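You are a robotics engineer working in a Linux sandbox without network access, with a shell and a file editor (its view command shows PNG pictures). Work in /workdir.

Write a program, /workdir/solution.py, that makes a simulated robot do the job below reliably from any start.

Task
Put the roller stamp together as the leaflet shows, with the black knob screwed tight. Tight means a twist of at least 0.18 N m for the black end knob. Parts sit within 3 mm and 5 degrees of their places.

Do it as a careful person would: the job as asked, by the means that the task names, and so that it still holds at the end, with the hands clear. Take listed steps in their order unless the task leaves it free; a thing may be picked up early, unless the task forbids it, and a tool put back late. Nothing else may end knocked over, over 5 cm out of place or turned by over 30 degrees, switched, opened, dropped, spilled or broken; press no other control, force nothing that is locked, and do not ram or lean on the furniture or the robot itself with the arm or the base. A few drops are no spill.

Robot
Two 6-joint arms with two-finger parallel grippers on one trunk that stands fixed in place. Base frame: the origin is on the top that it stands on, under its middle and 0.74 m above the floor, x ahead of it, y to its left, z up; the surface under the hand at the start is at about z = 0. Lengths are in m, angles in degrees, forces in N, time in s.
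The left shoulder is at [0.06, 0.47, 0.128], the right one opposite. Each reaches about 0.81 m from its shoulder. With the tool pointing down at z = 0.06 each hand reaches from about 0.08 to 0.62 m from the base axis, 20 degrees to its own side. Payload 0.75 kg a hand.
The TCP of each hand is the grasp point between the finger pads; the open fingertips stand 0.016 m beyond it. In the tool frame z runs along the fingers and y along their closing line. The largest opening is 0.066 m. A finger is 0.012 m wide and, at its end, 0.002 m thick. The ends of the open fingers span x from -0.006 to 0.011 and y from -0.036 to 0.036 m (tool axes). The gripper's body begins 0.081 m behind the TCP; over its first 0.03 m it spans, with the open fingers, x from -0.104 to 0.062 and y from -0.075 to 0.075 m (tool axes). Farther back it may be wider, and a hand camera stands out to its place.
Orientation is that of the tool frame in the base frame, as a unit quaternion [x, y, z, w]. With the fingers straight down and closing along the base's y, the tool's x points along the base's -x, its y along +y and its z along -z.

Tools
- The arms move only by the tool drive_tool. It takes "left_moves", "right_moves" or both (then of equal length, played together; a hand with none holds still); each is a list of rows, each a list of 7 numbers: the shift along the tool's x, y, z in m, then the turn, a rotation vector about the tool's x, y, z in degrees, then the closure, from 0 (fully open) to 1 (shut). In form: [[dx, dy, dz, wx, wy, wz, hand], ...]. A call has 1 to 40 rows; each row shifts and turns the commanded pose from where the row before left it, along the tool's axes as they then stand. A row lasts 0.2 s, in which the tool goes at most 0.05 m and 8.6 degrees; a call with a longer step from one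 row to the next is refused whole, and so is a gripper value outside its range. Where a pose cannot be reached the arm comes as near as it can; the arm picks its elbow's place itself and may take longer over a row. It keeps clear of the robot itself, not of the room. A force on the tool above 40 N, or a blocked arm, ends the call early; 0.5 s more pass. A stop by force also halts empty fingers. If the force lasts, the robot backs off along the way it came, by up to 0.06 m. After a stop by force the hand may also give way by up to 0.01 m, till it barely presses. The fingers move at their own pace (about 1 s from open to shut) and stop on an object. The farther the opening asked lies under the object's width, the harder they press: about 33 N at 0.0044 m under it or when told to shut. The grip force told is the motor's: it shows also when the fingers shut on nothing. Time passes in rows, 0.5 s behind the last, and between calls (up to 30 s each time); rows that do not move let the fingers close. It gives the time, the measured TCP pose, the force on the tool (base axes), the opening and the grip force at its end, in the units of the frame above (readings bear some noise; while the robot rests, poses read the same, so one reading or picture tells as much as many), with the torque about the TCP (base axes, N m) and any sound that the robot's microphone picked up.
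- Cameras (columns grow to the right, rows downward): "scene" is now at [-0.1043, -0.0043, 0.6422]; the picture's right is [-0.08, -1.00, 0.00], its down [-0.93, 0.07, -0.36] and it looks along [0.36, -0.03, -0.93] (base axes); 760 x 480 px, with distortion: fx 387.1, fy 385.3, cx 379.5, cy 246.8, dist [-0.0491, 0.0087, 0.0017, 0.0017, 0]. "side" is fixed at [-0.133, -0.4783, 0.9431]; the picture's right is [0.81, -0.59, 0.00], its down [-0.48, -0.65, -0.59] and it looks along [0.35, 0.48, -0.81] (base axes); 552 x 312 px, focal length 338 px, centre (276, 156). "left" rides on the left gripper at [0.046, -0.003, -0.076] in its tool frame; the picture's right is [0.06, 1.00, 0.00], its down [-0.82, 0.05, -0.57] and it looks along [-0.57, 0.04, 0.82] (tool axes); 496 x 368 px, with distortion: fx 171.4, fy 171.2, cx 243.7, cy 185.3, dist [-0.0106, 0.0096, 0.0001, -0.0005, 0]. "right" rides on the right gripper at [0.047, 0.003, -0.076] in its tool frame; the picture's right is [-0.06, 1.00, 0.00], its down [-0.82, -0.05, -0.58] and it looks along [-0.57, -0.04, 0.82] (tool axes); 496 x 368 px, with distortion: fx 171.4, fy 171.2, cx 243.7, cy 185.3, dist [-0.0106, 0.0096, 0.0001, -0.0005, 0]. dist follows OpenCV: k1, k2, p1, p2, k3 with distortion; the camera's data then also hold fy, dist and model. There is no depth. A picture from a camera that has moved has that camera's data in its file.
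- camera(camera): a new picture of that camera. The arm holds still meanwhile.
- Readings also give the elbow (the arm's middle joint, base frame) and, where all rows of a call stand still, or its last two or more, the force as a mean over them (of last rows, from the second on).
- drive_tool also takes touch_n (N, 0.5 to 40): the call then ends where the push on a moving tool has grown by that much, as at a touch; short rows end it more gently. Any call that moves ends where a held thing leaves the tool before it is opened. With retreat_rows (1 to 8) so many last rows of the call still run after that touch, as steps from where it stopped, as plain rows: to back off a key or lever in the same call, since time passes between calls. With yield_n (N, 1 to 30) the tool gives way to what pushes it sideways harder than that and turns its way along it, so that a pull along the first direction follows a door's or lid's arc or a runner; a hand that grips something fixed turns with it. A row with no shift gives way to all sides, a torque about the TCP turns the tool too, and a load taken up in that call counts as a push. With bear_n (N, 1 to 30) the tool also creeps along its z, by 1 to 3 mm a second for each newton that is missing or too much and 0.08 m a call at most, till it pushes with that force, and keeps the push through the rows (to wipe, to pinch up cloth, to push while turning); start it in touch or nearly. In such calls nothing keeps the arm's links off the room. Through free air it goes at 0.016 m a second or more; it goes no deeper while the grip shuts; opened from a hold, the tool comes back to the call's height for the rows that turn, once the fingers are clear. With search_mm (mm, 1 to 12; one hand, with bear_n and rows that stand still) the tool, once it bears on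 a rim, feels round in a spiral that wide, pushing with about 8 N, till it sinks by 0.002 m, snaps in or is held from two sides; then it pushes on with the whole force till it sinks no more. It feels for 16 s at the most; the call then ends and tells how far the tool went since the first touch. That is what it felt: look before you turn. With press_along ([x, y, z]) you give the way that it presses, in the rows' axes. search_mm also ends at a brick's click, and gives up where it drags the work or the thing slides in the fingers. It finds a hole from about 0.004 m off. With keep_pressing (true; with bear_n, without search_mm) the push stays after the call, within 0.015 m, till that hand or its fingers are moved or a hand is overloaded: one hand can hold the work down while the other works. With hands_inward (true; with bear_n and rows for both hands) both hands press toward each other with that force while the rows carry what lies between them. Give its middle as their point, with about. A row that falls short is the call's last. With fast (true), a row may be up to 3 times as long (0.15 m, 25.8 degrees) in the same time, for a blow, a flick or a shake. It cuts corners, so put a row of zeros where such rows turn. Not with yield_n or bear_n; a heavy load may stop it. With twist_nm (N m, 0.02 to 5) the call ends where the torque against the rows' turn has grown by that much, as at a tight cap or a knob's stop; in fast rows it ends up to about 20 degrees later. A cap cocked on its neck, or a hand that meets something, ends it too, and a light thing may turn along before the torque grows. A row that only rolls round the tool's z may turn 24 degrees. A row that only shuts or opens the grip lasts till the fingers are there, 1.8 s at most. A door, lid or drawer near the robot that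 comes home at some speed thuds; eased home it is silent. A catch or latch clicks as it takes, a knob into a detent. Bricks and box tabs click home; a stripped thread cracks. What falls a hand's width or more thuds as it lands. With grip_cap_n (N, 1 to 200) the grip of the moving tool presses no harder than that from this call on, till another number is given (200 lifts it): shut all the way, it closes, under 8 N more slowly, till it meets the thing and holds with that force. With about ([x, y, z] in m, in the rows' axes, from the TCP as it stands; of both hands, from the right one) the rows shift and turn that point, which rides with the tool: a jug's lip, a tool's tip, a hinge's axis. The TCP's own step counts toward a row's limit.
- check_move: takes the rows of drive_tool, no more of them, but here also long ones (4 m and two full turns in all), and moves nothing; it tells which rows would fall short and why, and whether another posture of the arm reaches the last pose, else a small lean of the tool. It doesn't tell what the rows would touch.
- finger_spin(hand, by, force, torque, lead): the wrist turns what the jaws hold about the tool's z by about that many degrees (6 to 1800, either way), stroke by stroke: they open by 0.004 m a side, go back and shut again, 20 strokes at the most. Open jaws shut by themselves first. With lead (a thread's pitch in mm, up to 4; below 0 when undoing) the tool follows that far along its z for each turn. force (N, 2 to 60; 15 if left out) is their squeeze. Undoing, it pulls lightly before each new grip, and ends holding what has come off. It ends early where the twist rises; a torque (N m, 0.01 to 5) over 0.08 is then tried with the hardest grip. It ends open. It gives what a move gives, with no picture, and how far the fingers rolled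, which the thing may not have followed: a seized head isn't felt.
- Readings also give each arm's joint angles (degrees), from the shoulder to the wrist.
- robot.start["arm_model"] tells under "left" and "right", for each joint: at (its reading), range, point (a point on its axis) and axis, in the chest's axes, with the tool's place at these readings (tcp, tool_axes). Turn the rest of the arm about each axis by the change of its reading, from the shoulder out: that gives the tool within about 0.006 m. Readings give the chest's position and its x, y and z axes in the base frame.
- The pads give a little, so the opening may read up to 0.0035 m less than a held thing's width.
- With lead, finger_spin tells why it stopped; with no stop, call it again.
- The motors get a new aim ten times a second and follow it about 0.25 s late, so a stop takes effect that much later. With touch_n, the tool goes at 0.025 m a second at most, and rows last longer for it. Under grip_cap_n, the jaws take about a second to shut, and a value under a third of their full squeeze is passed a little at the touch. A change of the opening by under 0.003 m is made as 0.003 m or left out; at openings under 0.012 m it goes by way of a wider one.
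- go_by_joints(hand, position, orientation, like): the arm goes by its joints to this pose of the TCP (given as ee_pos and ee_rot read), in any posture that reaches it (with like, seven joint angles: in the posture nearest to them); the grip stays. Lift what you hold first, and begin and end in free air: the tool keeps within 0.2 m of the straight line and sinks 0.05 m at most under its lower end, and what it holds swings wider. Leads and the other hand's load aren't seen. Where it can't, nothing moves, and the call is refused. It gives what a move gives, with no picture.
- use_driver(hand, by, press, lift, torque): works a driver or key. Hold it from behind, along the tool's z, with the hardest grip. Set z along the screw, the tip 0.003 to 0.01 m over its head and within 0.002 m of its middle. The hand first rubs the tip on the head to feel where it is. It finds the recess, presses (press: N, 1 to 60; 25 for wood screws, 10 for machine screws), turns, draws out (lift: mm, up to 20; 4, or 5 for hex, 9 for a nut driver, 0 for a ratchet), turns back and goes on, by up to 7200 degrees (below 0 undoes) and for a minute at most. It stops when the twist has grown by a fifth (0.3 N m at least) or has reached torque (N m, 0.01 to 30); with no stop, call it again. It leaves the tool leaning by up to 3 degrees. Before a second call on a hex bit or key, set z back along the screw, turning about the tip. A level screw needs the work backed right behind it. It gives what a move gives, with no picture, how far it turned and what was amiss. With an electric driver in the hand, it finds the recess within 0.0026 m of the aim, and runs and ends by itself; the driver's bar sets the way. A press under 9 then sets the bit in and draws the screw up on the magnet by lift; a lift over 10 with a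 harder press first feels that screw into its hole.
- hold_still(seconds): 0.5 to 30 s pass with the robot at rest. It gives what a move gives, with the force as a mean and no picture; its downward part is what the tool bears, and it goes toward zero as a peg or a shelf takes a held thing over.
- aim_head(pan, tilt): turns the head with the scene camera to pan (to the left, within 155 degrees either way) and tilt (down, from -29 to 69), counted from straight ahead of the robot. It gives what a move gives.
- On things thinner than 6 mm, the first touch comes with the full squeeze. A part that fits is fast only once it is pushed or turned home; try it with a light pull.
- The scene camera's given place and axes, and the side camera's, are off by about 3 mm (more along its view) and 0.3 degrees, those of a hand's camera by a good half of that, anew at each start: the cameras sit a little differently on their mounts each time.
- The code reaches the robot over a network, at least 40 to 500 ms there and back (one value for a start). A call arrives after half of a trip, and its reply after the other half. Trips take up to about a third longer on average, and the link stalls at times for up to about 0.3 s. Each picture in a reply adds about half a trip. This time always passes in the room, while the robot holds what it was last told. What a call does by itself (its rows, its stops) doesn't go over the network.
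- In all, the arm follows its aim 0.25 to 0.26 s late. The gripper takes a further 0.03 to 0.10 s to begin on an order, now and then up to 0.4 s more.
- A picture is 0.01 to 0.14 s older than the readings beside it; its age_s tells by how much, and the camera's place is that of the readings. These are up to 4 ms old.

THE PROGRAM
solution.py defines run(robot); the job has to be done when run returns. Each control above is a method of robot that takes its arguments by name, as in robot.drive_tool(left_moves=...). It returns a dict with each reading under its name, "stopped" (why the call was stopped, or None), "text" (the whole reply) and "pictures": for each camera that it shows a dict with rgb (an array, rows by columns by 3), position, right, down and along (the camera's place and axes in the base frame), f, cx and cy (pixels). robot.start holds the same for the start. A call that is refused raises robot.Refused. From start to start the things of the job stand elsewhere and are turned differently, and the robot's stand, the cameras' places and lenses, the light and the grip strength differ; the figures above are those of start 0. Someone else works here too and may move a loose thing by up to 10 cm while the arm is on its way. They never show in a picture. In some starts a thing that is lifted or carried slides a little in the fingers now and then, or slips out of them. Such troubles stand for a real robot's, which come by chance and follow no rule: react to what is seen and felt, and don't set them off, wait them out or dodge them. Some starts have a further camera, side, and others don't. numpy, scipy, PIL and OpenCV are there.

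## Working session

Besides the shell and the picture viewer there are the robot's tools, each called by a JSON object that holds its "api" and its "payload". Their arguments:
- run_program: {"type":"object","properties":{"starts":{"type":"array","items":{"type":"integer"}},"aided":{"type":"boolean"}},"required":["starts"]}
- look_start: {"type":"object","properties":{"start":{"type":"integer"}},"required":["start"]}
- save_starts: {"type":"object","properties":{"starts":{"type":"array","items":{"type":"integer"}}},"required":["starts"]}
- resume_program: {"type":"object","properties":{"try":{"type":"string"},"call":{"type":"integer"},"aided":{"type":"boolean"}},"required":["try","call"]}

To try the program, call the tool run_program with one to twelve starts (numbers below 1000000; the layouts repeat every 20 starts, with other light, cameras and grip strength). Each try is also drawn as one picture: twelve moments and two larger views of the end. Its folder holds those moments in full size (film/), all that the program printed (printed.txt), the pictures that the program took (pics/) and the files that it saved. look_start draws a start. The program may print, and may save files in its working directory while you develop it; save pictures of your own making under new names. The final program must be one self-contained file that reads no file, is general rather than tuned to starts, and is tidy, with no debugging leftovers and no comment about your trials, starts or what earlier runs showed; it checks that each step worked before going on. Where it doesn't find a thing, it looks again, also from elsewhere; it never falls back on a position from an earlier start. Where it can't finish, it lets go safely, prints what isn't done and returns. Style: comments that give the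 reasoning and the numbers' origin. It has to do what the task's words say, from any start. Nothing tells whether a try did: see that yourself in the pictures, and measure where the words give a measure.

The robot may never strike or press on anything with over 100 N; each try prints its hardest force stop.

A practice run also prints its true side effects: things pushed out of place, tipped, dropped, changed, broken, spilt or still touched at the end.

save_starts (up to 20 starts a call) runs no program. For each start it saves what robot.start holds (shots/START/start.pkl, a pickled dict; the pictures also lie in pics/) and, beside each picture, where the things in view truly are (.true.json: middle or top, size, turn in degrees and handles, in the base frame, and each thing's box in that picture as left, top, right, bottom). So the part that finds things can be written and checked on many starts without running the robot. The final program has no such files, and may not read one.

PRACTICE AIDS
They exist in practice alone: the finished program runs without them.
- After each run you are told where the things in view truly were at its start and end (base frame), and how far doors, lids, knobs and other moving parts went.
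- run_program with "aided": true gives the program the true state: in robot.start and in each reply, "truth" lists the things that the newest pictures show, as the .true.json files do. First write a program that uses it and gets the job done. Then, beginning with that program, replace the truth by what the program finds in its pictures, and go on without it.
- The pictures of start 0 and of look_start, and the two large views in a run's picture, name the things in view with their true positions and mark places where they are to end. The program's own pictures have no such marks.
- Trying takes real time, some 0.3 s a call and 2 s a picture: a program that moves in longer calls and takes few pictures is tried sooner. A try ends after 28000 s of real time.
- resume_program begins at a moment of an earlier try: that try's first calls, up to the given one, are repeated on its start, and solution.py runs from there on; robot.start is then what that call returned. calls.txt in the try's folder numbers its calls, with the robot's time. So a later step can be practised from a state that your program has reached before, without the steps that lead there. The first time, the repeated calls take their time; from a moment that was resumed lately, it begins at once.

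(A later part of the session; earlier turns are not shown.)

```bash
cd /workdir && sed -n 1,420p solution.py
```

```text
"""Puts the roller stamp together: teal wheel, spacer, yellow wheel, spacer, pink wheel, side plate, black knob.

The parts have about half a millimetre of play on their shafts, while the arms' readings are off by several.
So the head's camera only finds things roughly. Each arm is first calibrated against the two boards with its own
camera, which then measures the part, the grip and the body by fitting their outlines; the last bit is felt for.
The body is stood where both hands reach it, and the left hand holds it while the right one screws the knob down.
"""
import contextlib
import copy

import cv2
import numpy as np
from scipy import ndimage
from scipy.optimize import least_squares
from scipy.spatial.transform import Rotation

MM = 0.001
DEG = np.pi / 180
X, Y, Z = np.eye(3)
inv = np.linalg.inv
norm = np.linalg.norm


# ---------------------------------------------------------------- geometry

def unit(v):
    return v / np.maximum(norm(v, axis=-1, keepdims=True), 1e-12)


def pose(rotation=np.eye(3), place=(0, 0, 0)):
    matrix = np.eye(4)
    matrix[:3, :3], matrix[:3, 3] = rotation, place
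    return matrix


def shift(vector):
    return pose(place=vector)


def turn(vector):
    """Rotation matrix of a rotation vector."""
    return cv2.Rodrigues(np.asarray(vector, float))[0]


def turn_vector(rotation):
    return Rotation.from_matrix(rotation).as_rotvec()


def turn_onto(a, b):
    """The smallest rotation that takes direction a to direction b."""
    return turn(unit(np.cross(a, b)) * angle_between(a, b))


def angle_between(a, b):
    return np.arctan2(norm(np.cross(a, b)), np.dot(a, b))


def heading(direction):
    return np.arctan2(direction[1], direction[0])


def wrapped(angle):
    return (angle + np.pi) % (2 * np.pi) - np.pi


def apply(matrix, points):
    return np.asarray(points) @ matrix[:3, :3].T + matrix[:3, 3]


def moved(matrix, step):
    """The pose shifted by step[:3] and turned about its own origin by step[3:], both in base axes."""
    return pose(turn(step[3:6]) @ matrix[:3, :3], matrix[:3, 3] + step[:3])


def gap(start, end):
    """The step that moved() needs to get from one pose to another."""
    return np.r_[end[:3, 3] - start[:3, 3], turn_vector(end[:3, :3] @ start[:3, :3].T)]


def upright(place, yaw=0.0):
    return pose(turn(Z * yaw), place)


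def pointing_down(camera_side, lean=0.0):
    """Tool axes with the fingers down and the camera toward a heading; lean swings the tips to the camera's side."""
    return turn(Z * camera_side) @ np.diag([1.0, -1.0, -1.0]) @ turn(Y * lean)


# ---------------------------------------------------------------- pictures

def tint(red, green, blue, spread, palest=0.55):
    """A test for a material by its share of each colour, which shadows leave alone and gloss only pales."""
    hue = np.array([red, green, blue], np.float32) - 1 / 3

    def likeness(rgb):
        off = (rgb + 0.01) / (rgb.sum(-1, keepdims=True) + 0.03) - 1 / 3
        depth = np.clip(off @ hue / max(hue @ hue, 1e-9), palest, 1.4)
        return np.exp(-0.5 * ((off - depth[..., None] * hue) ** 2).sum(-1) / spread ** 2)
    return likeness


def ramp(value, zero, one):
    return np.clip((value - zero) / (one - zero), 0, 1)


# Colours as measured with the table set to (1, 1, 1).
TEAL = tint(0.15, 0.41, 0.44, 0.035, 0.65)
YELLOW = tint(0.47, 0.39, 0.14, 0.025, 0.75)
PINK = tint(0.43, 0.24, 0.33, 0.022, 0.65)
RED = tint(0.57, 0.24, 0.19, 0.025, 0.45)
FELT = tint(0.297, 0.359, 0.344, 0.014, 0.9)
WOOD = tint(0.39, 0.345, 0.265, 0.015, 0.7)
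GREY = tint(1 / 3, 1 / 3, 1 / 3, 0.025)


def WHITE(rgb):
    return GREY(rgb) * ramp(rgb.min(-1), 0.15, 0.5)


def BLACK(rgb):
    return ramp(rgb.max(-1), 0.48, 0.28)


def GLOSSY_BLACK(rgb):
    """Gloss makes the knob as bright as the felt, but never as green."""
    red, green = rgb[..., 0], rgb[..., 1]
    return ramp(rgb.max(-1), 0.65, 0.4) * ramp((green - red) / (green + red + 0.15), 0.08, 0.04)


def balanced(rgb):
    """The picture with the table, which makes up its palest fifth, as (1, 1, 1).

    Bright or coloured light can saturate a channel there. So the cast is taken from unsaturated pixels, the level
    from the weakest channel, and a saturated channel is raised to the pixel's brightest one.
    """
    def palest(sample):
        return np.median(sample[sample.min(1) >= np.percentile(sample.min(1), 80)], axis=0)

    sample, saturated = rgb[::4, ::4].reshape(-1, 3), 250
    cast = palest(sample[sample.max(1) < saturated])
    relative = (rgb / cast * cast.min() / palest(sample)[np.argmin(cast)]).astype(np.float32)
    return np.where(rgb < saturated, relative, relative.max(-1, keepdims=True))


class View:
    """A picture in the table's white, with the camera's lens and pose."""

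    def __init__(self, picture):
        self.rgb = balanced(picture["rgb"])
        axes = np.array([picture["right"], picture["down"], picture["along"]]).T
        self.pose = pose(Rotation.from_matrix(axes).as_matrix(), picture["position"])
        self.lens = np.array([[picture["f"], 0, picture["cx"]],
                              [0, picture.get("fy", picture["f"]), picture["cy"]], [0, 0, 1.0]])
        self.bend = np.array(picture.get("dist", np.zeros(5)), float)
        self.covered = np.zeros(self.rgb.shape[:2], np.uint8)

    @property
    def eye(self):
        return self.pose[:3, 3]

    def pixels(self, points):
        """Where points of the base frame show; those far outside the field of view land off the picture."""
        local = (np.asarray(points) - self.eye) @ self.pose[:3, :3]
        depth = np.maximum(local[..., 2], 1e-4)
        x, y = np.clip(local[..., 0] / depth, -2.5, 2.5), np.clip(local[..., 1] / depth, -2.5, 2.5)
        k1, k2, p1, p2, k3 = self.bend
        r2 = np.minimum(x * x + y * y, 3.5)
        scale = 1 + r2 * (k1 + r2 * (k2 + r2 * k3))
        bent = np.stack([x * scale + 2 * p1 * x * y + p2 * (r2 + 2 * x * x),
                         y * scale + 2 * p2 * x * y + p1 * (r2 + 2 * y * y)], -1)
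        return bent * np.diag(self.lens)[:2] + self.lens[:2, 2]

    def colours(self, pixels):
        """Colours at a 2-D array of pixel places."""
        return cv2.remap(self.rgb, pixels.astype(np.float32), None, cv2.INTER_LINEAR, borderMode=cv2.BORDER_REPLICATE)

    def shows(self, pixels):
        """Which pixel places lie in the picture and not behind something known."""
        height, width = self.covered.shape
        column, row = np.round(pixels[..., 0]).astype(int), np.round(pixels[..., 1]).astype(int)
        inside = (column > 2) & (column < width - 3) & (row > 2) & (row < height - 3)
        return inside & (self.covered[np.clip(row, 0, height - 1), np.clip(column, 0, width - 1)] == 0)

    def paint(self, mask, points, margin=0):
        """Marks the convex hull of the points in a mask of the picture's size."""
        hull = cv2.convexHull(np.round(self.pixels(points) * 16).astype(np.int32))
        cv2.fillConvexPoly(mask, hull, 1, shift=4)
        if margin:
            cv2.polylines(mask, [hull], True, 1, 2 * margin, shift=4)
        return mask


# ---------------------------------------------------------------- outlines and their fit

def beyond(a, b):
    """Signed distance from the quadrant in which a and b are both negative."""
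    return np.hypot(np.maximum(a, 0), np.maximum(b, 0)) + np.minimum(np.maximum(a, b), 0)


class Prism:
    """An upright solid over a rectangle with rounded corners; a circle is the limiting case. Sizes in mm."""

    def __init__(self, back, front, half_width, radii, bottom, top, bevel=0.0, pitch=1.5):
        corners = [(front - radii[1], 1, radii[1]), (back + radii[0], 1, radii[0]),
                   (back + radii[0], -1, radii[0]), (front - radii[1], -1, radii[1])]
        angles = np.linspace(0, 90 * DEG, 25) + np.arange(4)[:, None] * 90 * DEG
        path = np.concatenate([x + 1j * side * (half_width - radius) + (radius - bevel) * np.exp(1j * arc)
                               for (x, side, radius), arc in zip(corners, angles)])
        path, angles = np.r_[path, path[0]], np.r_[angles.ravel(), 360 * DEG]
        length = np.r_[0, np.cumsum(np.abs(np.diff(path)))]
        marks = np.linspace(0, length[-1], max(20, int(length[-1] / pitch)), endpoint=False)
        path, angles = np.interp(marks, length, path), np.interp(marks, length, angles)
        self.rim = np.c_[path.real, path.imag, 0 * marks] * MM
        self.outward = np.c_[np.cos(angles), np.sin(angles), 0 * marks]
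        self.bottom, self.top, self.bevel = (bottom + bevel) * MM, (top - bevel) * MM, bevel * MM
        self.corners = np.vstack([self.rim + self.outward * self.bevel + Z * z * MM for z in (bottom, top)])
        self.middle = np.array([back + front, 0, bottom + top]) * MM / 2
        self.half, self.radii = np.array([front - back, 2 * half_width, top - bottom]) * MM / 2, np.array(radii) * MM

    def distance(self, points):
        """How far the points are from the solid; below zero inside it."""
        points = points - self.middle
        radius = np.where(points[..., 0] < 0, *self.radii)
        x, y, above = np.moveaxis(np.abs(points) - self.half, -1, 0)
        beside = beyond(x + radius, y + radius) - radius
        return beyond(beside, above)

    def edges(self, eye, kinds):
        """Points on the edges seen from the eye, and for each the direction out of the solid, across the sight line.

        Kinds: 'far' and 'near' halves of the top's rim, the 'foot', and the two 'flanks' of the silhouette.
        """
        facing = ((eye - self.rim) * self.outward).sum(1) > 0
        along = np.cross(Z, self.outward)
        above, below = eye[2] > self.top, eye[2] < self.bottom
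        top, foot = self.rim + Z * self.top, self.rim + Z * self.bottom
        flanks = np.flatnonzero(facing != np.roll(facing, 1))
        heights = np.arange(self.bottom + MM, self.top - 0.5 * MM, 1.5 * MM)
        lines = {"far": (top[facing != above], along[facing != above] * (1 if above else -1)),
                 "near": (top[facing & above], along[facing & above]),
                 "foot": (foot[facing != below], along[facing != below] * (-1 if below else 1)),
                 "flanks": ((self.rim[flanks, None] + Z * heights[:, None]).reshape(-1, 3),
                            np.repeat(np.where(facing[flanks], -1, 1), len(heights))[:, None] * Z)}
        points, tangents = (np.vstack([lines[kind][i] for kind in kinds]) for i in (0, 1))
        across = unit(np.cross(tangents, eye - points))
        return points + across * self.bevel, across

    def blocks(self, eye, points):
        """Which sight lines from the eye through the points meet the solid."""
        rays = points - eye
        normals = np.vstack([self.outward, Z, -Z])
        room = np.r_[((self.rim - eye) * self.outward).sum(1), self.top - eye[2], eye[2] - self.bottom] + self.bevel
        speed = rays @ normals.T
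        with np.errstate(divide="ignore", invalid="ignore"):
            at = room / speed
        return np.where(speed < 0, at, 0).max(1) < np.where(speed > 0, at, np.inf).min(1)


def cylinder(radius, bottom, top, x=0.0):
    return Prism(x - radius, x + radius, radius, (radius, radius), bottom, top)


TOP = ("far", "near")
SILHOUETTE = ("far", "foot", "flanks")


def joined(*pieces):
    return tuple(np.vstack(column) for column in zip(*pieces))


def hollow(piece):
    """An outline with its material on the other side: a hole, or a pin in front of the material."""
    return piece[0], -piece[1]


def clear_of(piece, eye, *solids):
    keep = ~np.any([solid.blocks(eye, piece[0] + piece[1] * 0.5 * MM) for solid in solids], axis=0)
    return piece[0][keep], piece[1][keep]


def match_edges(view, shape, placed, reach, slide=(0.0, 0.0)):
    """Seeks the picture's edge across each visible point of an outline, up to reach pixels away.

    An edge is a peak of the colour gradient that has the shape's material just inside it.
    Returns the points (base frame), their outward directions scaled to pixels per metre, the search
    directions in the picture, the offsets found (pixels) and the edges' strengths (0 to 1).
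    """
    points, across = shape.outline(apply(inv(placed), view.eye))
    points, across = apply(placed, points), across @ placed[:3, :3].T
    pixels = view.pixels(points)
    stretch = (view.pixels(points + across * 1e-5) - pixels) / 1e-5
    pixels += slide
    seen = view.shows(pixels) | shape.in_hand
    points, across, pixels, stretch = points[seen], across[seen], pixels[seen], stretch[seen]
    way = unit(stretch)
    if not seen.any():
        return points, across, way, np.zeros(0), np.zeros(0)
    steps = np.arange(-reach - 3, reach + 3.01, 0.25)
    colours = view.colours(pixels[:, None] + steps[:, None] * way[:, None])
    slope = 4 * norm(ndimage.gaussian_filter1d(colours, 2.5, axis=1, order=1, mode="nearest"), axis=2)
    before, here, after = slope[:, 11:-13], slope[:, 12:-12], slope[:, 13:-11]
    inside = np.roll(colours, 4 * shape.inset, axis=1)[:, 12:-12]
    strength = here / (here + shape.contrast) * shape.material(inside) * ((here >= before) & (here > after))
    best = np.arange(len(points)), np.argmax(strength * np.exp(-0.5 * (steps[12:-12] / reach) ** 2), axis=1)
    summit = 0.5 * (before - after)[best] / np.minimum((before - 2 * here + after)[best], -1e-6)
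    offsets = steps[12:-12][best[1]] + 0.25 * np.clip(summit, -0.5, 0.5)
    return points, across * norm(stretch, axis=1)[:, None], way, offsets, strength[best]


class Fit:
    """The pose at which a shape's outline lies on the edges in one or more views.

    prior is the expected pose and spread its uncertainty (x, y, z, and turns about them). The last view
    is the reference; each earlier one may slide by about a pixel, the error left in its camera's pose.
    """

    def __init__(self, views, shape, prior, spread, reaches=(8, 5, 3, 2, 1.5), start=None):
        self.pose = prior if start is None else start
        extras = np.zeros((len(views), 3))
        # Per view: the slide, and a blur's outward push on all edges (pixels).
        stiffness = np.tile([1 / 1.0, 1 / 1.0, 1 / 0.2], (len(views), 1))
        stiffness[-1, :2] = 1e3
        stiffness = np.r_[1 / np.asarray(spread), stiffness.ravel()]
        for reach in reaches:
            self.matches = [match_edges(view, shape, self.pose, reach, extra[:2]) for view, extra in zip(views, extras)]
            rows = []
            for i, (points, across, way, offsets, strength) in enumerate(self.matches):
                own = np.zeros((len(points), len(views), 3))
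                own[:, i] = np.c_[way, np.ones(len(points))]
                rows.append(np.c_[across, np.cross(points - self.pose[:3, 3], across),
                                  own.reshape(len(points), extras.size), offsets - extras[i, 2], strength])
            rows = np.vstack(rows)
            slopes, offsets, strength = rows[:, :-2], rows[:, -2], rows[:, -1]
            state = np.r_[gap(prior, self.pose), extras.ravel()]
            step = np.zeros(len(state))
            for scale in reach * np.array([0.7, 0.5, 0.35, 0.25, 0.25]):
                # Neighbouring points err together, so each counts as good to twice the scale only.
                weights = strength / (1 + ((offsets - slopes @ step) / scale) ** 2) ** 2 / (2 * scale) ** 2
                normal = slopes.T @ (slopes * weights[:, None]) + np.diag(stiffness ** 2)
                step = np.linalg.solve(normal, slopes.T @ (weights * offsets) - stiffness ** 2 * state)
            self.pose = moved(self.pose, step)
            extras += step[6:].reshape(-1, 3)
        self.count = len(offsets)
        self.score = np.sum(strength * np.exp(-0.5 * ((offsets - slopes @ step) / 0.5) ** 2)) / max(self.count, 30)


class Shape:
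    """What a thing looks like: its outline as seen from an eye in its own frame, and its material.

    An edge counts half if its colour changes by the contrast per pixel. The knob shows faintly on the dark felt.
    The material is sampled inset pixels inside the edge: a soft lens smears the wood's colour far into the pale-toned felt.
    """

    def __init__(self, outline, material, in_hand=False):
        self.outline, self.material, self.in_hand = outline, material, in_hand
        self.contrast = 0.03 if material is GLOSSY_BLACK else 0.08
        self.inset = 3 if material is FELT else 2


# ---------------------------------------------------------------- the arm

OPEN = 66 * MM                  # the largest opening
TIP = 16.3 * MM                 # the fingertips' ends along the tool's z
PAD = 3 * MM                    # the middle of a fingertip along the tool's x


def finger_lines(width, side):
    """Three straight edges of a finger that its camera sees, as pairs of ends in the tool frame."""
    ends = np.array([[[-20.0, 5.1, -35.0], [-2.7, 0.3, 13.0]],
                     [[0.0, 0.0, 16.3], [5.5, 0.0, 16.3]],
                     [[8.3, 5.5, 13.0], [13.7, 15.2, -12.0]]]) * MM
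    return (ends + Y * width / 2) * [1, side, 1]


def fingers_shape(width):
    def outline(eye):
        pieces = []
        for side in (1, -1):
            for (start, end), count in zip(finger_lines(width, side), (25, 10, 20)):
                points = np.linspace(start, end, count)
                pieces.append((points, unit(np.cross((start - end) * side, eye - points))))
        return joined(*pieces)
    return Shape(outline, BLACK)


def hand_points(width):
    """Points all over the hand in the tool frame: the tapered fingers, then rail, bracket, camera and wrist."""
    points = [(x, side * (y + width / MM / 2), TIP / MM - depth)
              for depth in (0, 4, 9, 15, 22, 30, 40, 52, 66) for side in (1, -1)
              for x in np.linspace(-2 - 0.37 * depth, 8 + 0.25 * depth, 3) for y in (0.1 * depth, 3 + 0.42 * depth)]
    points += [(x, side * y, z) for side in (1, -1)
               for x, y, z in ((22, 75, -81), (-22, 75, -81), (22, 75, -111), (-22, 75, -111), (0, 0, -81), (22, 35, -81),
                               (-22, 35, -81), (-104, 38, -83), (-104, 0, -83), (-120, 38, -125), (-120, 0, -125),
                               (-65, 38, -105), (62, 12, -80), (48, 12, -72), (40, 40, -200), (-40, 40, -200))]
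    return np.array(points) * MM


class Arm:
    """One arm. Poses here are true ones: the motors' readings corrected by what the hand's camera has shown."""

    JOINTS = [0, 1, 3, 4, 5, 6]         # the third of the seven readings is a dummy

    def __init__(self, robot, side):
        self.robot, self.side = robot, side
        start = robot.start
        model = start["arm_model"][side]
        chest = pose(np.array(start["chest axes"]).T, start["chest position"])
        self.zero = np.array(model["at"])[self.JOINTS] * DEG
        self.limits = np.array(model["range"])[self.JOINTS].T * DEG
        self.limits[0, [2, 4]] = 18 * DEG, 6 * DEG      # drive_tool can't work with the elbow or the wrist straight
        self.points = apply(chest, np.array(model["point"])[self.JOINTS])
        self.axes = unit(np.array(model["axis"])[self.JOINTS] @ chest[:3, :3].T)
        self.rest = chest @ pose(Rotation.from_matrix(np.array(model["tool_axes"]).T).as_matrix(), model["tcp"])
        self.base = self.points[0] * [1, 1, 0]
        self.offset, self.sag = np.zeros(6), np.zeros(6)
        # A joint comes to rest off its command by a bias that depends on the posture, plus the play that
        # friction leaves against its last direction. A Kalman filter per joint keeps track of the two.
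        self.trail = np.c_[np.zeros(6), [0.27, 0.45, 0.38, 0.12, 0.07, 0.26]] * DEG
        self.doubt = np.tile(np.diag([0.5, 0.12]) * DEG, (6, 1, 1)) ** 2
        self.closure = 0.0
```

```bash
cd /workdir && sed -n 420,800p solution.py
```

```text
        self.closure = 0.0
        self.mount = None               # the camera's pose in the tool frame
        self.boards = None              # where this arm finds the boards
        self.load = None                # the thing in the hand, and its pose in the tool frame
        self.grip = None
        self.read(start)
        self.command = self.joints
        self.told_mount = inv(self.chain(self.joints)[0]) @ View(start["pictures"][side]).pose

    def chain(self, joints):
        """The tool's pose at these joint angles, and its Jacobian."""
        rotation, place, axes, points = np.eye(3), np.zeros(3), [], []
        for axis, point, angle in zip(self.axes, self.points, joints - self.zero):
            axes.append(rotation @ axis)
            points.append(rotation @ point + place)
            rotation = rotation @ turn(axis * angle)
            place = points[-1] - rotation @ point
        tool = pose(rotation, place) @ self.rest
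        return tool, np.c_[np.cross(axes, tool[:3, 3] - np.array(points)), axes].T

    def true_pose(self, joints):
        """Each joint is off by a constant, and bends with the lever that gravity has on it."""
        return self.chain(joints + self.offset + self.sag * self.chain(joints)[1][2])

    def read(self, reply):
        """Takes in a reply. The joints read to 0.1 degrees only, so the finer TCP reading sharpens them."""
        self.reply = reply
        self.width = reply[self.side + "_gripper_width"]
        joints = np.array(reply[self.side + "_joint angles"])[self.JOINTS] * DEG
        told = pose(Rotation.from_quat(reply[self.side + "_ee_rot"]).as_matrix(), reply[self.side + "_ee_pos"])
        tool, jacobian = self.chain(joints)
        trust = np.repeat([10.0, 0.7], 3)
        self.joints = joints + np.linalg.lstsq(np.vstack([jacobian * trust[:, None], np.eye(6)]),
                                               np.r_[gap(tool, told) * trust, np.zeros(6)], rcond=None)[0]

    @property
    def pose(self):
        return self.true_pose(self.joints)[0]

    @property
    def has_landed(self):
        """The joints' friction reads as up to 5 N upward; more means that the hand rests on something."""
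        return self.reply[self.side + "_ft_force"][2] > 6

    def solve(self, goal, joints=None, margin=DEG):
        """Joint angles for a pose, elbow up and that far inside the joints' ranges, or None."""
        if joints is None:
            joints = self.zero.copy()
            joints[0] += wrapped(heading(goal[:3, 3] - 0.2 * goal[:3, 2] - self.base)
                                 - heading(self.rest[:3, 3] - self.base)) * self.axes[0, 2]
            tool = self.chain(joints)[0]
            joints[5] += turn_vector(tool[:3, :3].T @ turn_onto(goal[:3, 2], tool[:3, 2]) @ goal[:3, :3])[2]
        for _ in range(25):
            tool, jacobian = self.true_pose(joints)
            error = gap(tool, goal)
            if np.abs(error).max() < 2e-5:
                joints = wrapped(joints)
                return joints if np.all((joints > self.limits[0] + margin) & (joints < self.limits[1] - margin)) else None
            step = np.linalg.solve(jacobian.T @ jacobian + 1e-5 * np.eye(6), jacobian.T @ error)
            joints = joints + step / max(1, np.abs(step).max() / 0.4)
        return None

    def drive(self, rows, **options):
        """Sends rows of six numbers, with the present closure. Tells why they ended early, if they did."""
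        rows = [[float(value) for value in (*row, self.closure)] for row in rows]
        for first in range(0, len(rows), 40):
            self.read(self.robot.drive_tool(**{self.side + "_moves": rows[first:first + 40]}, **options))
            if self.reply["stopped"] or "out of reach" in self.reply["text"]:
                return self.reply["stopped"] or "it fell short"
        return None

    def path(self, first, goal, stride):
        """Joint angles along a straight way to the goal, or None if it's out of reach."""
        start, last = self.true_pose(first)[0][:3, 3], self.solve(goal)
        if last is None:
            return None
        count = int(max(norm(goal[:3, 3] - start) / stride, np.abs(last - first).max() / (6 * DEG))) + 1
        stations = []
        for share in np.linspace(0, 1, count + 1)[1:]:
            # The orientation follows the joints' own way, so the wrist never turns through its stop.
            between = first + share * (last - first)
            joints = self.solve(pose(self.true_pose(between)[0][:3, :3], start + share * (goal[:3, 3] - start)), between)
            stations.append(between if joints is None else joints)
        return stations

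    def move(self, goal, stride=30 * MM, free=True):
        """One straight move, with each joint's command led by what it will trail. Tells whether it was stopped.

        Only moves that are known to end in free air teach the filter: it would take a contact for a bias.
        """
        first, rows = self.joints, []
        stations = self.path(first, goal, stride)
        if stations is None:
            raise Trouble(f"the {self.side} hand can't reach {np.round(goal[:3, 3], 3)}")
        bias, play = self.trail[:, 0], np.maximum(self.trail[:, 1], 0.03 * DEG)
        lead = np.clip((self.command - first - bias) / play, -1, 1)
        for before, joints in zip([first] + stations, stations):
            lead = np.clip(lead + (joints - before) / (0.04 * DEG), -1, 1)
            command = joints + bias + lead * play
            step = inv(self.chain(self.command)[0]) @ self.chain(command)[0]
            self.command = command
            spin = turn_vector(step[:3, :3])
            parts = int(max(norm(step[:3, 3]) / (49 * MM), norm(spin) / (8.5 * DEG))) + 1
            rows += [[*(turn(-spin * i / parts) @ step[:3, 3] / parts), *(spin / parts / DEG)] for i in range(parts)]
        stopped = self.drive(rows)
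        if not stopped and not self.is_at(goal, 40 * MM):
            stopped = "it went astray"
        self.doubt += np.diag([0.1 * DEG + 0.015 * np.abs(self.joints - first).max(), 0.01 * DEG]) ** 2
        if stopped:
            self.lose_track()
        elif free and not self.has_landed:
            slopes = np.c_[np.ones(6), lead]
            shared = np.einsum("jab,jb->ja", self.doubt, slopes)
            gain = shared / ((slopes * shared).sum(1, keepdims=True) + (0.15 * DEG) ** 2)
            self.trail += gain * np.clip(stations[-1] - self.joints, -3 * DEG, 3 * DEG)[:, None]
            self.trail = np.clip(self.trail, [-6 * DEG, 0], [6 * DEG, DEG])
            self.doubt -= gain[:, :, None] * shared[:, None, :]
        return stopped

    def lose_track(self):
        """A call that ends early leaves the command where the arm has got to."""
        self.command, self.trail[:, 0] = self.joints, 0.0
        self.doubt[:, 0, 0] += DEG ** 2

    def go(self, goal, within=2 * MM, stride=30 * MM):
        """Moves until the tool is that near to the goal (in height, where it's softest, twice that) or has landed."""
        for _ in range(6):
            stopped = self.move(goal, stride)
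            if stopped:
                raise Trouble(f"the {self.side} hand was stopped: {stopped}")
            if self.is_at(goal, within) or self.has_landed:
                break

    def is_at(self, goal, within):
        return norm(gap(goal, self.pose) * [1, 1, 0.5, 0.04, 0.04, 0.04]) < within

    def roll(self, angle, **options):
        """Turns the last joint alone, which leaves the others where friction holds them. Tells whether it was stopped."""
        count = int(abs(angle) / (15 * DEG)) + 1
        stopped = self.drive([[0, 0, 0, 0, 0, angle / count / DEG]] * count + [np.zeros(6)] * 2, **options)
        self.command = self.command + [0, 0, 0, 0, 0, angle]
        if stopped:
            self.lose_track()
        return stopped

    def set_fingers(self, width):
        self.closure = float(np.clip(1 - width / OPEN, 0, 1))
        self.drive([np.zeros(6)] * 2)

    def find_mount(self, view):
        """The camera sits some millimetres off its told place; the fingers in its picture show how.

        They are so near that a millimetre is two or three pixels, so the fit starts from places all round.
        """
        view.pose = self.told_mount
        starts = [shift(np.array([x, y, z]) * MM) for x in (0, -3, 3, -6, 6) for y in (0, -4, 4) for z in (0, -4, 4)]
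        fit = max((Fit([view], fingers_shape(self.width), np.eye(4), [2 * MM] * 3 + [0.2 * DEG] * 3, start=start)
                   for start in starts), key=lambda fit: fit.score)
        if fit.score < 0.45:
            raise Trouble(f"the {self.side} hand's fingers don't stand out in its picture")
        self.mount = inv(fit.pose) @ view.pose

    def look(self):
        """A picture of the hand's camera, at its true pose and with the fingers marked as covering it."""
        reply = self.robot.camera(camera=self.side)
        view = View(reply["pictures"][self.side])
        # The arm creeps a little even at rest; the camera's told pose says where it has got to.
        tool, jacobian = self.chain(self.joints)
        self.joints = self.joints + np.linalg.solve(jacobian, gap(tool, view.pose @ inv(self.told_mount)))
        if self.mount is None:
            self.find_mount(view)
        view.pose, view.joints, view.tool = self.pose @ self.mount, self.joints, self.pose
        for side in (1, -1):
            root = np.array([[-25, 8, -50], [25, 20, -35], [30, 30, -40], [0, 60, -60]]) * MM + Y * self.width / 2
            tip = np.array([[7.7, 0, 16.3]]) * MM + Y * self.width / 2
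            corners = np.vstack([finger_lines(self.width, side).reshape(-1, 3), np.vstack([root, tip]) * [1, side, 1]])
            view.paint(view.covered, apply(self.pose, corners), 3)
        return view

    def calibrate(self, sightings, boards):
        """Fits the joints' offsets and sag, and the boards' places, to edges of the boards seen from many postures.

        A sighting holds the joints, a board's index, points on that board and the planes through the camera's
        eye on which they were seen (normals in camera axes).
        """
        spread = np.r_[[1 * DEG] * 3, [3 * DEG] * 3, [0.7 * DEG] * 6, np.tile([2.5 * MM, 2.5 * MM, 0.5 * DEG], len(boards))]

        def residuals(scaled):
            values = scaled * spread
            self.offset, self.sag = values[:6], values[6:12]
            self.boards = [moved(board, np.r_[x, y, 0, 0, 0, yaw])
                           for board, (x, y, yaw) in zip(boards, values[12:].reshape(-1, 3))]
            misses = []
            for joints, index, points, normals in sightings:
                rays = unit(apply(inv(self.true_pose(joints)[0] @ self.mount) @ self.boards[index], points))
                misses.append((rays * normals).sum(1))
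            return np.r_[np.concatenate(misses) / (0.3 * DEG), scaled]

        best = least_squares(residuals, np.zeros(len(spread)), loss="soft_l1", max_nfev=12)
        return np.median(np.abs(residuals(best.x)[:-len(spread)])) * 0.3 * DEG


class Trouble(Exception):
    """A step didn't work."""


class Blocked(Trouble):
    """A part can't be seen or got at, perhaps because another one is in the way."""


# ---------------------------------------------------------------- the things (sizes in mm, measured in pictures)

# The body's frame: origin on the table under the axle, x from the block toward the axle.
BLOCK = Prism(-112.3, -34.0, 18.2, (8.3, 4.7), 0, 56.8, bevel=1.0, pitch=2.0)
TONGUE = Prism(-60, 18, 18, (2, 17), 0, 4, pitch=3.0)
AXLE = cylinder(5.5, 4, 57)
STUD = cylinder(3, 57, 72)
PIN = cylinder(2.2, 57, 63.7, x=-57.0)
STACK = cylinder(24, 4, 57)             # the room that the wheels take up

BOARD = Prism(-90, 90, 90, (0.01, 0.01), 0, 9, pitch=10.0)
FELT_SQUARE = Prism(-86, 86, 86, (0.01, 0.01), 0, 9, pitch=5.0)
BOARD_SHAPE = Shape(lambda eye: FELT_SQUARE.edges(eye, TOP), FELT)
RIB = Prism(32, 77, 4, (0.01, 0.01), 9, 17, pitch=4.0)      # one board has two, 32 mm to either side of its middle

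# What the hands have to keep off, with a margin.
TABLE = Prism(-1000, 1000, 1000, (1, 1), -100, 0, pitch=500)
POST = cylinder(65, 0, 700)
ARM_BASE = cylinder(110, 0, 200)
LEAFLET = Prism(-20, 200, 230, (1, 1), -100, 330, pitch=50)
LEAFLET_LEAN = 26 * DEG
# The other hand, in its tool frame: fingers, rail, camera with bracket, and wrist.
HAND = [Prism(-20, 20, 45, (1, 1), -81, 16, pitch=50), Prism(-22, 22, 75, (1, 1), -111, -81, pitch=50),
        Prism(-120, 62, 38, (1, 1), -125, -72, pitch=50), cylinder(57, -300, -111)]


def clearances(points, obstacles):
    """For sets of points, the least distance of each set from each obstacle (a solid and its pose)."""
    return np.stack([solid.distance(apply(inv(placed), points)).min(-1) for solid, placed in obstacles], -1)


class Thing(Shape):
    """A loose thing. Its frame's z is its axis and solids give its bulk.

    The fingers close along its y on a width, at the point waist, with their ends past it by one of the
    reaches: the first if there is room, since a deep grip leaves most for the thing to slide.
    """

    def __init__(self, name, outline, material, solids, width, reaches, waist=(0, 0, 0), is_round=True):
        super().__init__(outline, material)
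        self.name, self.solids, self.is_round = name, solids, is_round
        self.width, self.reaches, self.waist = width * MM, np.array(reaches) * MM, np.array(waist) * MM
        self.corners = np.vstack([solid.corners for solid in solids])
        self.half_height = self.corners[:, 2].max()
        self.reversible = len(solids) == 1
        self.pose, self.was_held = None, False
        self.seat = None                # where it belongs in the body's frame
        self.gates = []                 # the ends of the shafts that it has to pass on the way there: (z, x)


def either_face(outline):
    """Extends an outline of a top face to a thing that looks the same from below."""
    def mirrored(eye):
        mirror = np.array([1, 1, 1 if eye[2] > 0 else -1])
        return tuple(column * mirror for column in outline(eye * mirror))
    return mirrored


def make_body():
    def outline(eye):
        return joined(clear_of(BLOCK.edges(eye, ("far", "flanks")), eye, TONGUE), hollow(PIN.edges(eye, ("far",))))
    return Thing("body", outline, RED, [BLOCK, TONGUE, AXLE, STUD], 36.4, (10, 7, 4), (-62, 0, 44), is_round=False)


def make_ring(name, material, radius, thickness, edges):
    rim, bore = (cylinder(r, -thickness / 2, thickness / 2) for r in (radius, 6.2))
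    outline = either_face(lambda eye: joined(rim.edges(eye, edges), hollow(bore.edges(eye, TOP))))
    return Thing(name, outline, material, [rim], 2 * radius, thickness / 2 - np.array([1.2, 2.2, 3.5]))


def make_wheel(colour, material):
    """Only its top face counts: the stamps stand out over the lower rim."""
    return make_ring(colour + " wheel", material, 22.9, 12, TOP)


def make_spacer(which):
    return make_ring(which + " spacer", WHITE, 14.1, 8, TOP + ("foot",))


def make_plate():
    slab = Prism(-44, 44, 15.9, (1, 1), -2.5, 2.5, bevel=0.8)
    holes = [cylinder(3.6, -2.5, 2.1, x) for x in (-28.7, 28.7)]
    outline = either_face(lambda eye: joined(slab.edges(eye, ("far",)), *(hollow(hole.edges(eye, TOP)) for hole in holes)))
    return Thing("side plate", outline, RED, [slab], 31.8, (5, 3.5, 2, 1, 0.3), is_round=False)


def make_knob():
    disc, hub, bore = cylinder(12.9, -2.2, 8), cylinder(7.4, -8, -2.2), cylinder(3.0, -8, 8)
    mouth = either_face(lambda eye: hollow(bore.edges(eye, TOP)))

    def outline(eye):
        return joined(clear_of(disc.edges(eye, SILHOUETTE), eye, hub), clear_of(hub.edges(eye, SILHOUETTE), eye, disc),
                      mouth(eye))
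    return Thing("knob", outline, GLOSSY_BLACK, [disc, hub], 25.8, (7.5, 5.2, 3), (0, 0, 2.9))


# ---------------------------------------------------------------- finding things from above

CELL = 1.5 * MM
GRID = np.stack(np.meshgrid(np.arange(-0.06, 0.62, CELL), np.arange(-0.62, 0.62, CELL), [0.0], indexing="ij"), -1)[:, :, 0]


def cells(points):
    """(column, row) in the grid under these points."""
    return (np.asarray(points)[..., 1::-1] - GRID[0, 0, 1::-1]) / CELL


def around(place, radius):
    return norm(GRID[..., :2] - place[:2], axis=-1) < radius


def from_above(view, height):
    """The picture laid onto the grid at that height, and where it has anything to show."""
    pixels = view.pixels(GRID + Z * height)
    return view.colours(pixels), view.shows(pixels)


def stencil(outline_points):
    """A kernel that takes the mean over a convex outline round the origin."""
    size = int(np.abs(outline_points[:, :2]).max() / CELL) + 8
    hull = cv2.convexHull(np.round((outline_points[:, 1::-1] / CELL + size) * 16).astype(np.int32))
    return cv2.fillConvexPoly(np.zeros((2 * size + 1,) * 2, np.float32), hull, 1.0, shift=4)


def blob_score(likeness, mask, border=0.5):
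    """How fully the material fills the mask at each place, less a share of how much of it lies just outside."""
    outside = cv2.dilate(mask, np.ones((11, 11))) - cv2.dilate(mask, np.ones((5, 5)))
    return cv2.filter2D(likeness.astype(np.float32), -1, mask / mask.sum() - border * outside / outside.sum())


def peaks(score, least, count, apart):
    """The best places of a score map, as (row, column)."""
    score, found = score.copy(), []
    while len(found) < count and score.max() > least:
        row, column = np.unravel_index(np.argmax(score), score.shape)
        found.append((row, column))
        cv2.circle(score, (int(column), int(row)), int(apart / CELL), 0, -1)
    return found


def find_boards(view):
    """The two felt-covered boards, the left one first."""
    rgb, seen = from_above(view, BOARD.top)
    felt = (cv2.blur(FELT(cv2.blur(rgb, (3, 3))) * (rgb.max(-1) > 0.25) * seen, (3, 3)) > 0.5).astype(np.uint8)
    _, labels, stats, _ = cv2.connectedComponentsWithStats(felt)
    boards = []
    for label in 1 + np.argsort(-stats[1:, cv2.CC_STAT_AREA])[:4]:
        centre, size, angle = cv2.minAreaRect((GRID[labels == label][:, :2] / MM).astype(np.float32))
        if 150 < min(size) and max(size) < 200:
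            guess = upright(np.r_[centre, 0] * MM, wrapped(4 * angle * DEG) / 4)
            spread = [10 * MM, 10 * MM, 0.1 * MM, 1e-3, 1e-3, 5 * DEG]
            boards.append(Fit([view], BOARD_SHAPE, guess, spread, (5, 3, 2, 1.5)).pose)
    return sorted(boards[:2], key=lambda board: -board[1, 3])


def find_ribs(view, boards):
    """The board that has the ribs and their two poses on it: the side of a board that shows most bare wood there."""
    def bare_wood(side):
        index, ribs = side
        crest = np.linspace(36 * MM, 73 * MM, 20)[:, None] * X + RIB.top * Z
        return WOOD(view.colours(view.pixels([apply(boards[index] @ rib, crest) for rib in ribs]))).sum()

    sides = [(index, [upright((0, 0, 0), quarter * 90 * DEG) @ shift(Y * y * MM) for y in (32, -32)])
             for index in range(len(boards)) for quarter in range(4)]
    return max(sides, key=bare_wood)


def find_leaflet(view):
    """The middle of the leaflet's foot, with x pointing under the leaflet.

    Its bottom row has a red drawing larger than any real part; the foot is the long edge from shadow
```

```bash
cd /workdir && sed -n 800,1130p solution.py
```

```text
    Its bottom row has a red drawing larger than any real part; the foot is the long edge from shadow
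    to white a few centimetres in front of that.
    """
    rgb, seen = from_above(view, 0.0)
    red = (RED(rgb) > 0.5) & seen & (GRID[..., 0] > 0.28)
    _, _, stats, centres = cv2.connectedComponentsWithStats(red.astype(np.uint8))
    wide = [i for i in range(1, len(stats))
            if stats[i, cv2.CC_STAT_WIDTH] * CELL > 0.14 and stats[i, cv2.CC_STAT_AREA] * CELL ** 2 > 0.006]
    if not wide:
        return None
    drawing = GRID[tuple(np.round(centres[wide[0]][::-1]).astype(int))]
    rise = np.clip(ndimage.gaussian_filter(rgb.min(-1), 1.5, order=(1, 0)), -0.02, 0.02)
    feet = [upright(drawing, yaw * DEG) @ shift([-ahead, 0.1, 0])
            for yaw in np.arange(-15, 15.1, 1.0) for ahead in np.arange(0.05, 0.10, CELL)]
    line = np.linspace(-0.19, 0.19, 100)[:, None] * Y
    return max(feet, key=lambda foot: ndimage.map_coordinates(rise, cells(apply(foot, line)).T[::-1], order=1).sum())


def find_body(view, body, fitted, ground):
    """The upright body's pose: its silhouette is tried on the red patches, turned every way.

    Once wheels hide the tongue, it is their colours that tell the front from the back.
    """
    height = 30 * MM
    rgb, seen = from_above(view, height)
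    red, wheels = RED(rgb) * seen * ground, np.max([material(rgb) for material in (TEAL, YELLOW, PINK)], axis=0) * seen
    pieces = [(BLOCK.corners, 1.0), (TONGUE.corners, 1.0)]
    pieces += [(apply(part.seat, part.corners), 1.0 if part.material is RED else 2.0) for part in fitted]
    best, found = 0.55, None
    for row, column in peaks(cv2.GaussianBlur(red.astype(np.float32), (0, 0), 12), 0.3, 2, 50 * MM):
        window = np.s_[max(row - 90, 0):row + 90, max(column - 90, 0):column + 90]
        for yaw in np.arange(0, 360, 6) * DEG:
            trial = upright(GRID[row, column], yaw) @ shift(X * 60 * MM)
            mask = np.zeros((201, 201), np.float32)
            for corners, label in sorted(pieces, key=lambda piece: -norm(apply(trial, piece[0].mean(0)) - view.eye)):
                rays = apply(trial, corners) - view.eye
                shadow = view.eye + rays * (height - view.eye[2]) / rays[:, 2:]
                hull = cv2.convexHull(np.round((cells(shadow) - [column, row] + 100) * 16).astype(np.int32))
                cv2.fillConvexPoly(mask, hull, label, shift=4)
            score = blob_score(red[window], np.float32(mask == 1))
            if (mask == 2).any():
                score += 0.4 * blob_score(wheels[window], np.float32(mask == 2), 0)
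            if score.max() > best:
                at = np.unravel_index(np.argmax(score), score.shape)
                best, found = score.max(), shift(GRID[window][at] - GRID[row, column]) @ trial
    if found is None:
        return None
    return Fit([view], body, found, [4 * MM, 4 * MM, 0.1 * MM, 1e-3, 1e-3, 4 * DEG], (3, 2, 1.5)).pose


def find_part(view, part, ground):
    """Places on that ground where the part seems to lie, the likeliest first."""
    height = 17 * MM
    rgb, seen = from_above(view, height)
    rim, yaws = part.solids[0].corners, np.zeros(1) if part.is_round else np.arange(0, 180, 7.5) * DEG
    if part.material is WHITE:
        # A white ring hardly stands out from the table, but its dark hole with white all round does.
        pale = rgb.min(-1) * GREY(rgb)
        ring = [np.roll(pale, np.round(10 * MM / CELL * np.array([np.cos(a), np.sin(a)])).astype(int), (0, 1))
                for a in np.arange(12) * 30 * DEG]
        scores = [2 * (np.sort(ring, axis=0)[1:6].mean(0) - cv2.blur(rgb.max(-1), (3, 3))) + 0.25]
    else:
        likeness = part.material(rgb) * seen
        scores = [blob_score(likeness, stencil(0.9 * rim @ turn(Z * yaw).T), 0.8) for yaw in yaws]
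    best = np.max(scores, axis=0) * seen * ground
    found = peaks(best, 0.4, 3, 0.9 * np.ptp(rim[:, 0]))
    return [upright(GRID[at] + Z * (height - part.half_height / 2), yaws[np.argmax([score[at] for score in scores])])
            for at in found]


def find_stud(view, guess):
    """The stud's middle: the grey patch in the red side plate, within 6 mm of the guess. None if there is no such patch."""
    cell = 0.25 * MM
    offsets = np.stack(np.meshgrid(*[np.arange(-36, 37) * cell] * 2, [0.0]), -1)[:, :, 0]
    for radius in (9 * MM, 6 * MM):
        pixels = view.pixels(guess + offsets)
        red, green, _ = np.moveaxis(view.colours(pixels), -1, 0)
        grey = ramp((red - green) / (red + green + 0.01), 0.3, 0.12) * view.shows(pixels) * (norm(offsets, axis=-1) < radius)
        # Seen from straight above, the stud and the hole round it cover 40 square millimetres.
        if not 15 < grey.sum() * (cell / MM) ** 2 < 80:
            return None
        guess = guess + np.tensordot(grey, offsets) / grey.sum()
    return guess


def measure(views, part, guess, supports):
    """The best fit of a part that lies near the guess: flat, tilted over an edge, on its side or upside down.

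    From above, the knob looks much the same either way up, so a fit also has to rest on one of the supports.
    """
    def merit(fit):
        hover = abs(clearances(apply(fit.pose, part.corners), supports).min())
        return fit.score - 0.08 * ramp(hover, 2 * MM, 6 * MM)

    tilts = [(0, 1), (25, 6), (55, 6), (90, 8), (180, 1)] if part.is_round else [(0, 1), (18, 6)]
    yaw = turn(Z * heading(guess[:3, 0]))
    starts = [guess[:3, :3]] + [turn(turn(Z * way) @ X * tilt * DEG) @ yaw
                                for tilt, count in tilts for way in np.arange(count) * 2 * np.pi / count]
    spread = [8 * MM] * 3 + [25 * DEG] * 3
    waist = apply(guess, part.waist)
    fit = max((Fit(views, part, pose(start, waist) @ shift(-part.waist), spread) for start in starts), key=merit)
    if part.reversible and fit.pose[2, 2] < 0:
        fit.pose = fit.pose @ pose(turn(X * np.pi))
    if part.is_round:
        # With the frame's y level, a grip across it takes a tilted part at equal heights.
        axis = fit.pose[:3, 2]
        fit.pose[:3, :3] = turn(Z * heading(axis)) @ turn(Y * angle_between(axis, Z))
    return fit


# ---------------------------------------------------------------- the job

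TRAVEL_HEIGHT = 0.115           # of the TCP: a part in the fingers then clears the stud by 2 cm
RUN_UP = 28 * MM                # from where the fingers come straight in: the thickest part, and some room
SURE = 0.25                     # share of an outline that has to show as edges for a fit to count
STEEPEST = 50 * DEG             # lean of the hand at which its camera comes down to the height of its fingertips
TIGHT = 0.18                    # N m, from the task
PITCH = 1 * MM                  # of the stud's M6 thread
STROKE = 120 * DEG              # a roll of the wrist that keeps the camera's bracket away from the other hand
CIRCLE = np.arange(0, 360, 15) * DEG


def spread_out(poses, points):
    """The points as they lie at each of the poses."""
    poses = np.asarray(poses)
    return points @ poses[:, :3, :3].transpose(0, 2, 1) + poses[:, None, :3, 3]


def crowding(room, scale, overlap=0.0):
    """A cost for each candidate that rises steeply as it comes near to obstacles; infinite beyond that overlap."""
    return np.where(room.min(-1) > -overlap, np.exp(-np.maximum(room, -overlap) / scale).sum(-1), np.inf)


def tilt_of(tool):
    return angle_between(tool[:3, 2], -Z)


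def slant_of(grip):
    """How far a held part's axis is from the fingers' direction."""
    return angle_between(grip[:3, 2], -Z)


def lies_at(view, thing, placed):
    """Whether this picture by itself shows the thing at that pose."""
    return Fit([view], thing, placed, [MM] * 3 + [2 * DEG] * 3, (2, 1.5)).score > 0.7 * SURE


class Job:
    def __init__(self, robot):
        self.robot = robot
        self.left, self.right = self.arms = Arm(robot, "left"), Arm(robot, "right")
        self.body, self.plate, self.knob = make_body(), make_plate(), make_knob()
        # The leaflet's order, from the bottom up.
        rings = [make_wheel("teal", TEAL), make_spacer("first"), make_wheel("yellow", YELLOW), make_spacer("second"),
                 make_wheel("pink", PINK)]
        height = TONGUE.top
        for ring in rings:
            ring.seat = shift(Z * (height + ring.half_height))
            ring.gates = [(STUD.top, 0.0), (AXLE.top, 0.0)]
            height += 2 * ring.half_height
        self.plate.seat = shift([-28.6 * MM, 0, AXLE.top + self.plate.half_height])
        self.knob.seat = shift(Z * (AXLE.top + 2 * self.plate.half_height + self.knob.half_height))
        self.plate.gates = [(STUD.top, 0.0), (PIN.top, PIN.middle[0])]
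        self.loose, self.fitted = rings + [self.plate, self.knob], []
        self.laid_aside = []
        self.setbacks, self.chance = 0, np.random.default_rng(0)        # mishaps since the last part went on
        self.screwed = 0.0              # how far the knob has gone down the thread
        self.twist = 0.0                # that the knob has been seen to take
        self.boards = self.ribs = self.leaflet = self.workplace = None

    # ------------------------------------------------------------ getting about

    def other(self, arm):
        return self.arms[1 - self.arms.index(arm)]

    def supports(self, arm):
        """What parts can lie on, as pairs of a solid and its pose."""
        found = [(TABLE, np.eye(4))]
        if self.ribs is not None:
            found += [(BOARD, board) for board in arm.boards]
            found += [(RIB, arm.boards[self.ribs[0]] @ rib) for rib in self.ribs[1]]
        return found

    def obstacles(self, arm, without=()):
        """Everything known, as pairs of a solid and its pose."""
        found = self.supports(arm) + [(POST, np.eye(4))] + [(ARM_BASE, shift(each.base)) for each in self.arms]
        if self.leaflet is not None:
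            found.append((LEAFLET, self.leaflet @ pose(turn(Y * LEAFLET_LEAN))))
        found += [(solid, self.other(arm).pose) for solid in HAND]
        without = (*without, arm.load)
        placed = [(thing, thing.pose) for thing in [self.body] + self.loose if thing.pose is not None]
        placed += [(part, self.body.pose @ part.seat) for part in self.fitted if self.body not in without]
        return found + [(solid, where) for thing, where in placed if thing not in without for solid in thing.solids]

    @staticmethod
    def bulk(arm):
        """Points all over the hand and what it holds, in the tool frame."""
        points = hand_points(arm.width)
        return points if arm.load is None else np.vstack([points, apply(arm.grip, arm.load.corners[::3])])

    def room_along(self, arm, joints, waypoints, points, obstacles):
        """The points' least clearance from each obstacle on a way through the waypoints; -1 if there is no such way."""
        stations = [joints]
        for waypoint in waypoints:
            leg = arm.path(stations[-1], waypoint, 15 * MM)
            if leg is None:
                return -1.0
            stations += leg
        return clearances(spread_out([arm.true_pose(joints)[0] for joints in stations[1:]], points), obstacles).min(0)

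    def routes(self, arm, goal):
        """Ways to the goal, the short ones first: up, across and down, if need be by a place where the hand can turn."""
        start = arm.pose
        if norm(start[:2, 3] - goal[:2, 3]) < 0.06:
            yield [goal]
        places = [np.array([x, y * np.sign(arm.base[1])]) for x in (0.2, 0.23, 0.28) for y in (-0.06, 0.04, 0.14, 0.24)]
        places.sort(key=lambda place: norm(place - start[:2, 3]) + norm(place - goal[:2, 3]))
        # The body stays low if it can, so that it would land on its foot if it slipped.
        for height in (start[2, 3] if arm.load is self.body else TRAVEL_HEIGHT) + np.array([0, 0.02, 0.05, 0.08]):
            up, over = (shift(Z * max(height - end[2, 3], 0)) @ end for end in (start, goal))
            # A stretched arm can't rise straight up.
            drawn_in = shift(unit((arm.base - start[:3, 3]) * [1, 1, 0]) * 0.03) @ up
            for first in (up, drawn_in):
                yield [first, over, goal]
                for place in places:
                    yield [first, pose(start[:3, :3], [*place, height]), pose(goal[:3, :3], [*place, height]), over, goal]

    def travel(self, arm, goal, within=2 * MM):
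        points, obstacles = self.bulk(arm), self.obstacles(arm)
        # The ends are given, so a way can't be expected to have more room than they do.
        ends = clearances(spread_out([arm.pose, goal], points), obstacles).min(0)
        ways = ((route, share) for share in (0.5, 0.15) for route in self.routes(arm, goal))
        for route, share in ways:
            wanted = np.minimum(share * np.minimum(ends, 24 * MM), ends - 2 * MM)
            if np.all(self.room_along(arm, arm.joints, route, points, obstacles) > wanted):
                for waypoint, following in zip(route, route[1:]):
                    if norm(gap(waypoint, following)) > MM and norm(gap(arm.pose, waypoint)) > 3 * MM:
                        arm.go(waypoint, 8 * MM, stride=45 * MM)
                return arm.go(goal, within)
        raise Trouble(f"the {arm.side} hand has no free way to {np.round(goal[:3, 3], 3)}")

    def park(self, arm):
        """Ahead of its own shoulder, where the arm hides nothing and is out of the other's way."""
        goal = pose(pointing_down(np.pi), arm.base + [0.3, 0, 0.22])
        if norm(gap(arm.pose, goal)[:3]) > 30 * MM:
            self.travel(arm, goal, 10 * MM)

    def choose(self, arm, tools, costs, turning=0.05, onward=None):
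        """The index of the cheapest tool pose that the arm can reach, with a small price on the wrist's turning.

        onward may give for each pose a second one that the arm has to get to from there.
        """
        best, lowest = None, np.inf
        # Once things keep going wrong, the costs are shaken a little, so that the same choice isn't made again.
        costs = costs + self.chance.uniform(0, 0.2 * np.clip(self.setbacks - 1, 0, 4), len(costs))
        for index in np.argsort(costs)[:300]:
            if costs[index] >= lowest:
                break
            # The hand comes to it from above. The margin is for what later measurements change.
            goals = [tools[index]] + ([onward[index]] if onward else [])
            stations = [arm.solve(shift(Z * rise) @ goal, margin=7 * DEG)
                        for goal in goals for rise in (max(TRAVEL_HEIGHT - goal[2, 3], 0), 0)]
            if all(joints is not None for joints in stations):
                cost = costs[index] + turning * np.abs(np.diff([arm.joints] + stations[1::2], axis=0))[:, 3:].sum()
                # Near the end of the reach, a millimetre costs the elbow a degree.
                cost += 4 * ramp(min(joints[2] for joints in stations), 35 * DEG, 25 * DEG)
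                if cost < lowest:
                    best, lowest = index, cost
        if best is None:
            raise Blocked(f"the {arm.side} hand finds no room near {np.round(tools[0][:3, 3], 3)}")
        return best

    def look(self, arm):
        return arm.look() if arm.load is None else self.measure_grip(arm)

    def look_at(self, arm, target, distance, earlier=(), sides=CIRCLE):
        """A hand camera's picture of the target, from a direction some 35 degrees off those of the earlier views."""
        # The free part of the picture is ahead of the fingers: round 10 degrees off the tool's axis, or 0 with a load.
        sight = turn(Y * (-10 * DEG if arm.load is None else 0)) @ Z
        tools = [pose(pointing_down(side, lean * DEG), target) @ shift(-distance * sight - [0.046, 0, -0.076])
                 for side in sides for lean in (0, -15, 20)]
        costs = crowding(clearances(spread_out(tools, self.bulk(arm)), self.obstacles(arm)) - 8 * MM, 8 * MM)
        for i, tool in enumerate(tools):
            apart = min([angle_between(tool[:3, :3] @ sight, target - view.eye) for view in earlier], default=np.pi)
            costs[i] += 0.5 * tilt_of(tool) + 3 * max(35 * DEG - apart, 0)
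        self.travel(arm, tools[self.choose(arm, tools, costs, 0.1)], 5 * MM)
        return self.look(arm)

    # ------------------------------------------------------------ finding things

    def overviews(self):
        """Pictures of the head's camera with the arms parked: straight ahead first, then turned a little."""
        for arm in self.arms:
            self.park(arm)
        for pan, tilt in ((0, 66), (15, 60), (-15, 60)):
            self.robot.aim_head(pan=pan, tilt=tilt)
            reply = self.robot.camera(camera="scene")
            yield View(reply["pictures"]["scene"])

    def ground(self):
        """Where loose things can lie: on or near the boards or between them, but not in the robot or the leaflet."""
        middle = shift((self.boards[0][:3, 3] + self.boards[1][:3, 3]) / 2)
        ground = np.any([BOARD.distance(apply(inv(place), GRID)) < 0.15 for place in (*self.boards, middle)], axis=0)
        ground &= ~around(np.zeros(3), 0.06) & ~around(self.left.base, 0.12) & ~around(self.right.base, 0.12)
        behind, aside, _ = np.moveaxis(apply(inv(self.leaflet), GRID), -1, 0)
        return ground & ((behind < -10 * MM) | (np.abs(aside) > 0.22 + 0.25 * behind))

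    def hide_body(self, view):
        for solid in (BLOCK, TONGUE, STUD, STACK if self.fitted else AXLE):
            view.paint(view.covered, apply(self.body.pose, solid.corners), 2)
        return view

    def is_over_seat(self, part, within):
        return part.pose is not None and norm(gap(self.body.pose @ part.seat, part.pose)[:2]) < within

    def is_on(self, part):
        """Whether a part's pose is that of a fitted one.

        The knob only has to be on the stud. A plate that missed the pin would lie on its end, 7 degrees aslant.
        """
        if not self.is_over_seat(part, 7 * MM):
            return False
        lift, slant = part.pose[2, 3] - part.seat[2, 3], angle_between(part.pose[:3, 2], Z)
        return lift > -5 * MM if part is self.knob else lift < 3.5 * MM and slant < (4 if part is self.plate else 10) * DEG

    def survey(self):
        """Rough places of everything."""
        for view in self.overviews():
            boards, leaflet = find_boards(view), find_leaflet(view)
            if len(boards) == 2 and leaflet is not None:
                self.boards = self.left.boards = self.right.boards = boards
```

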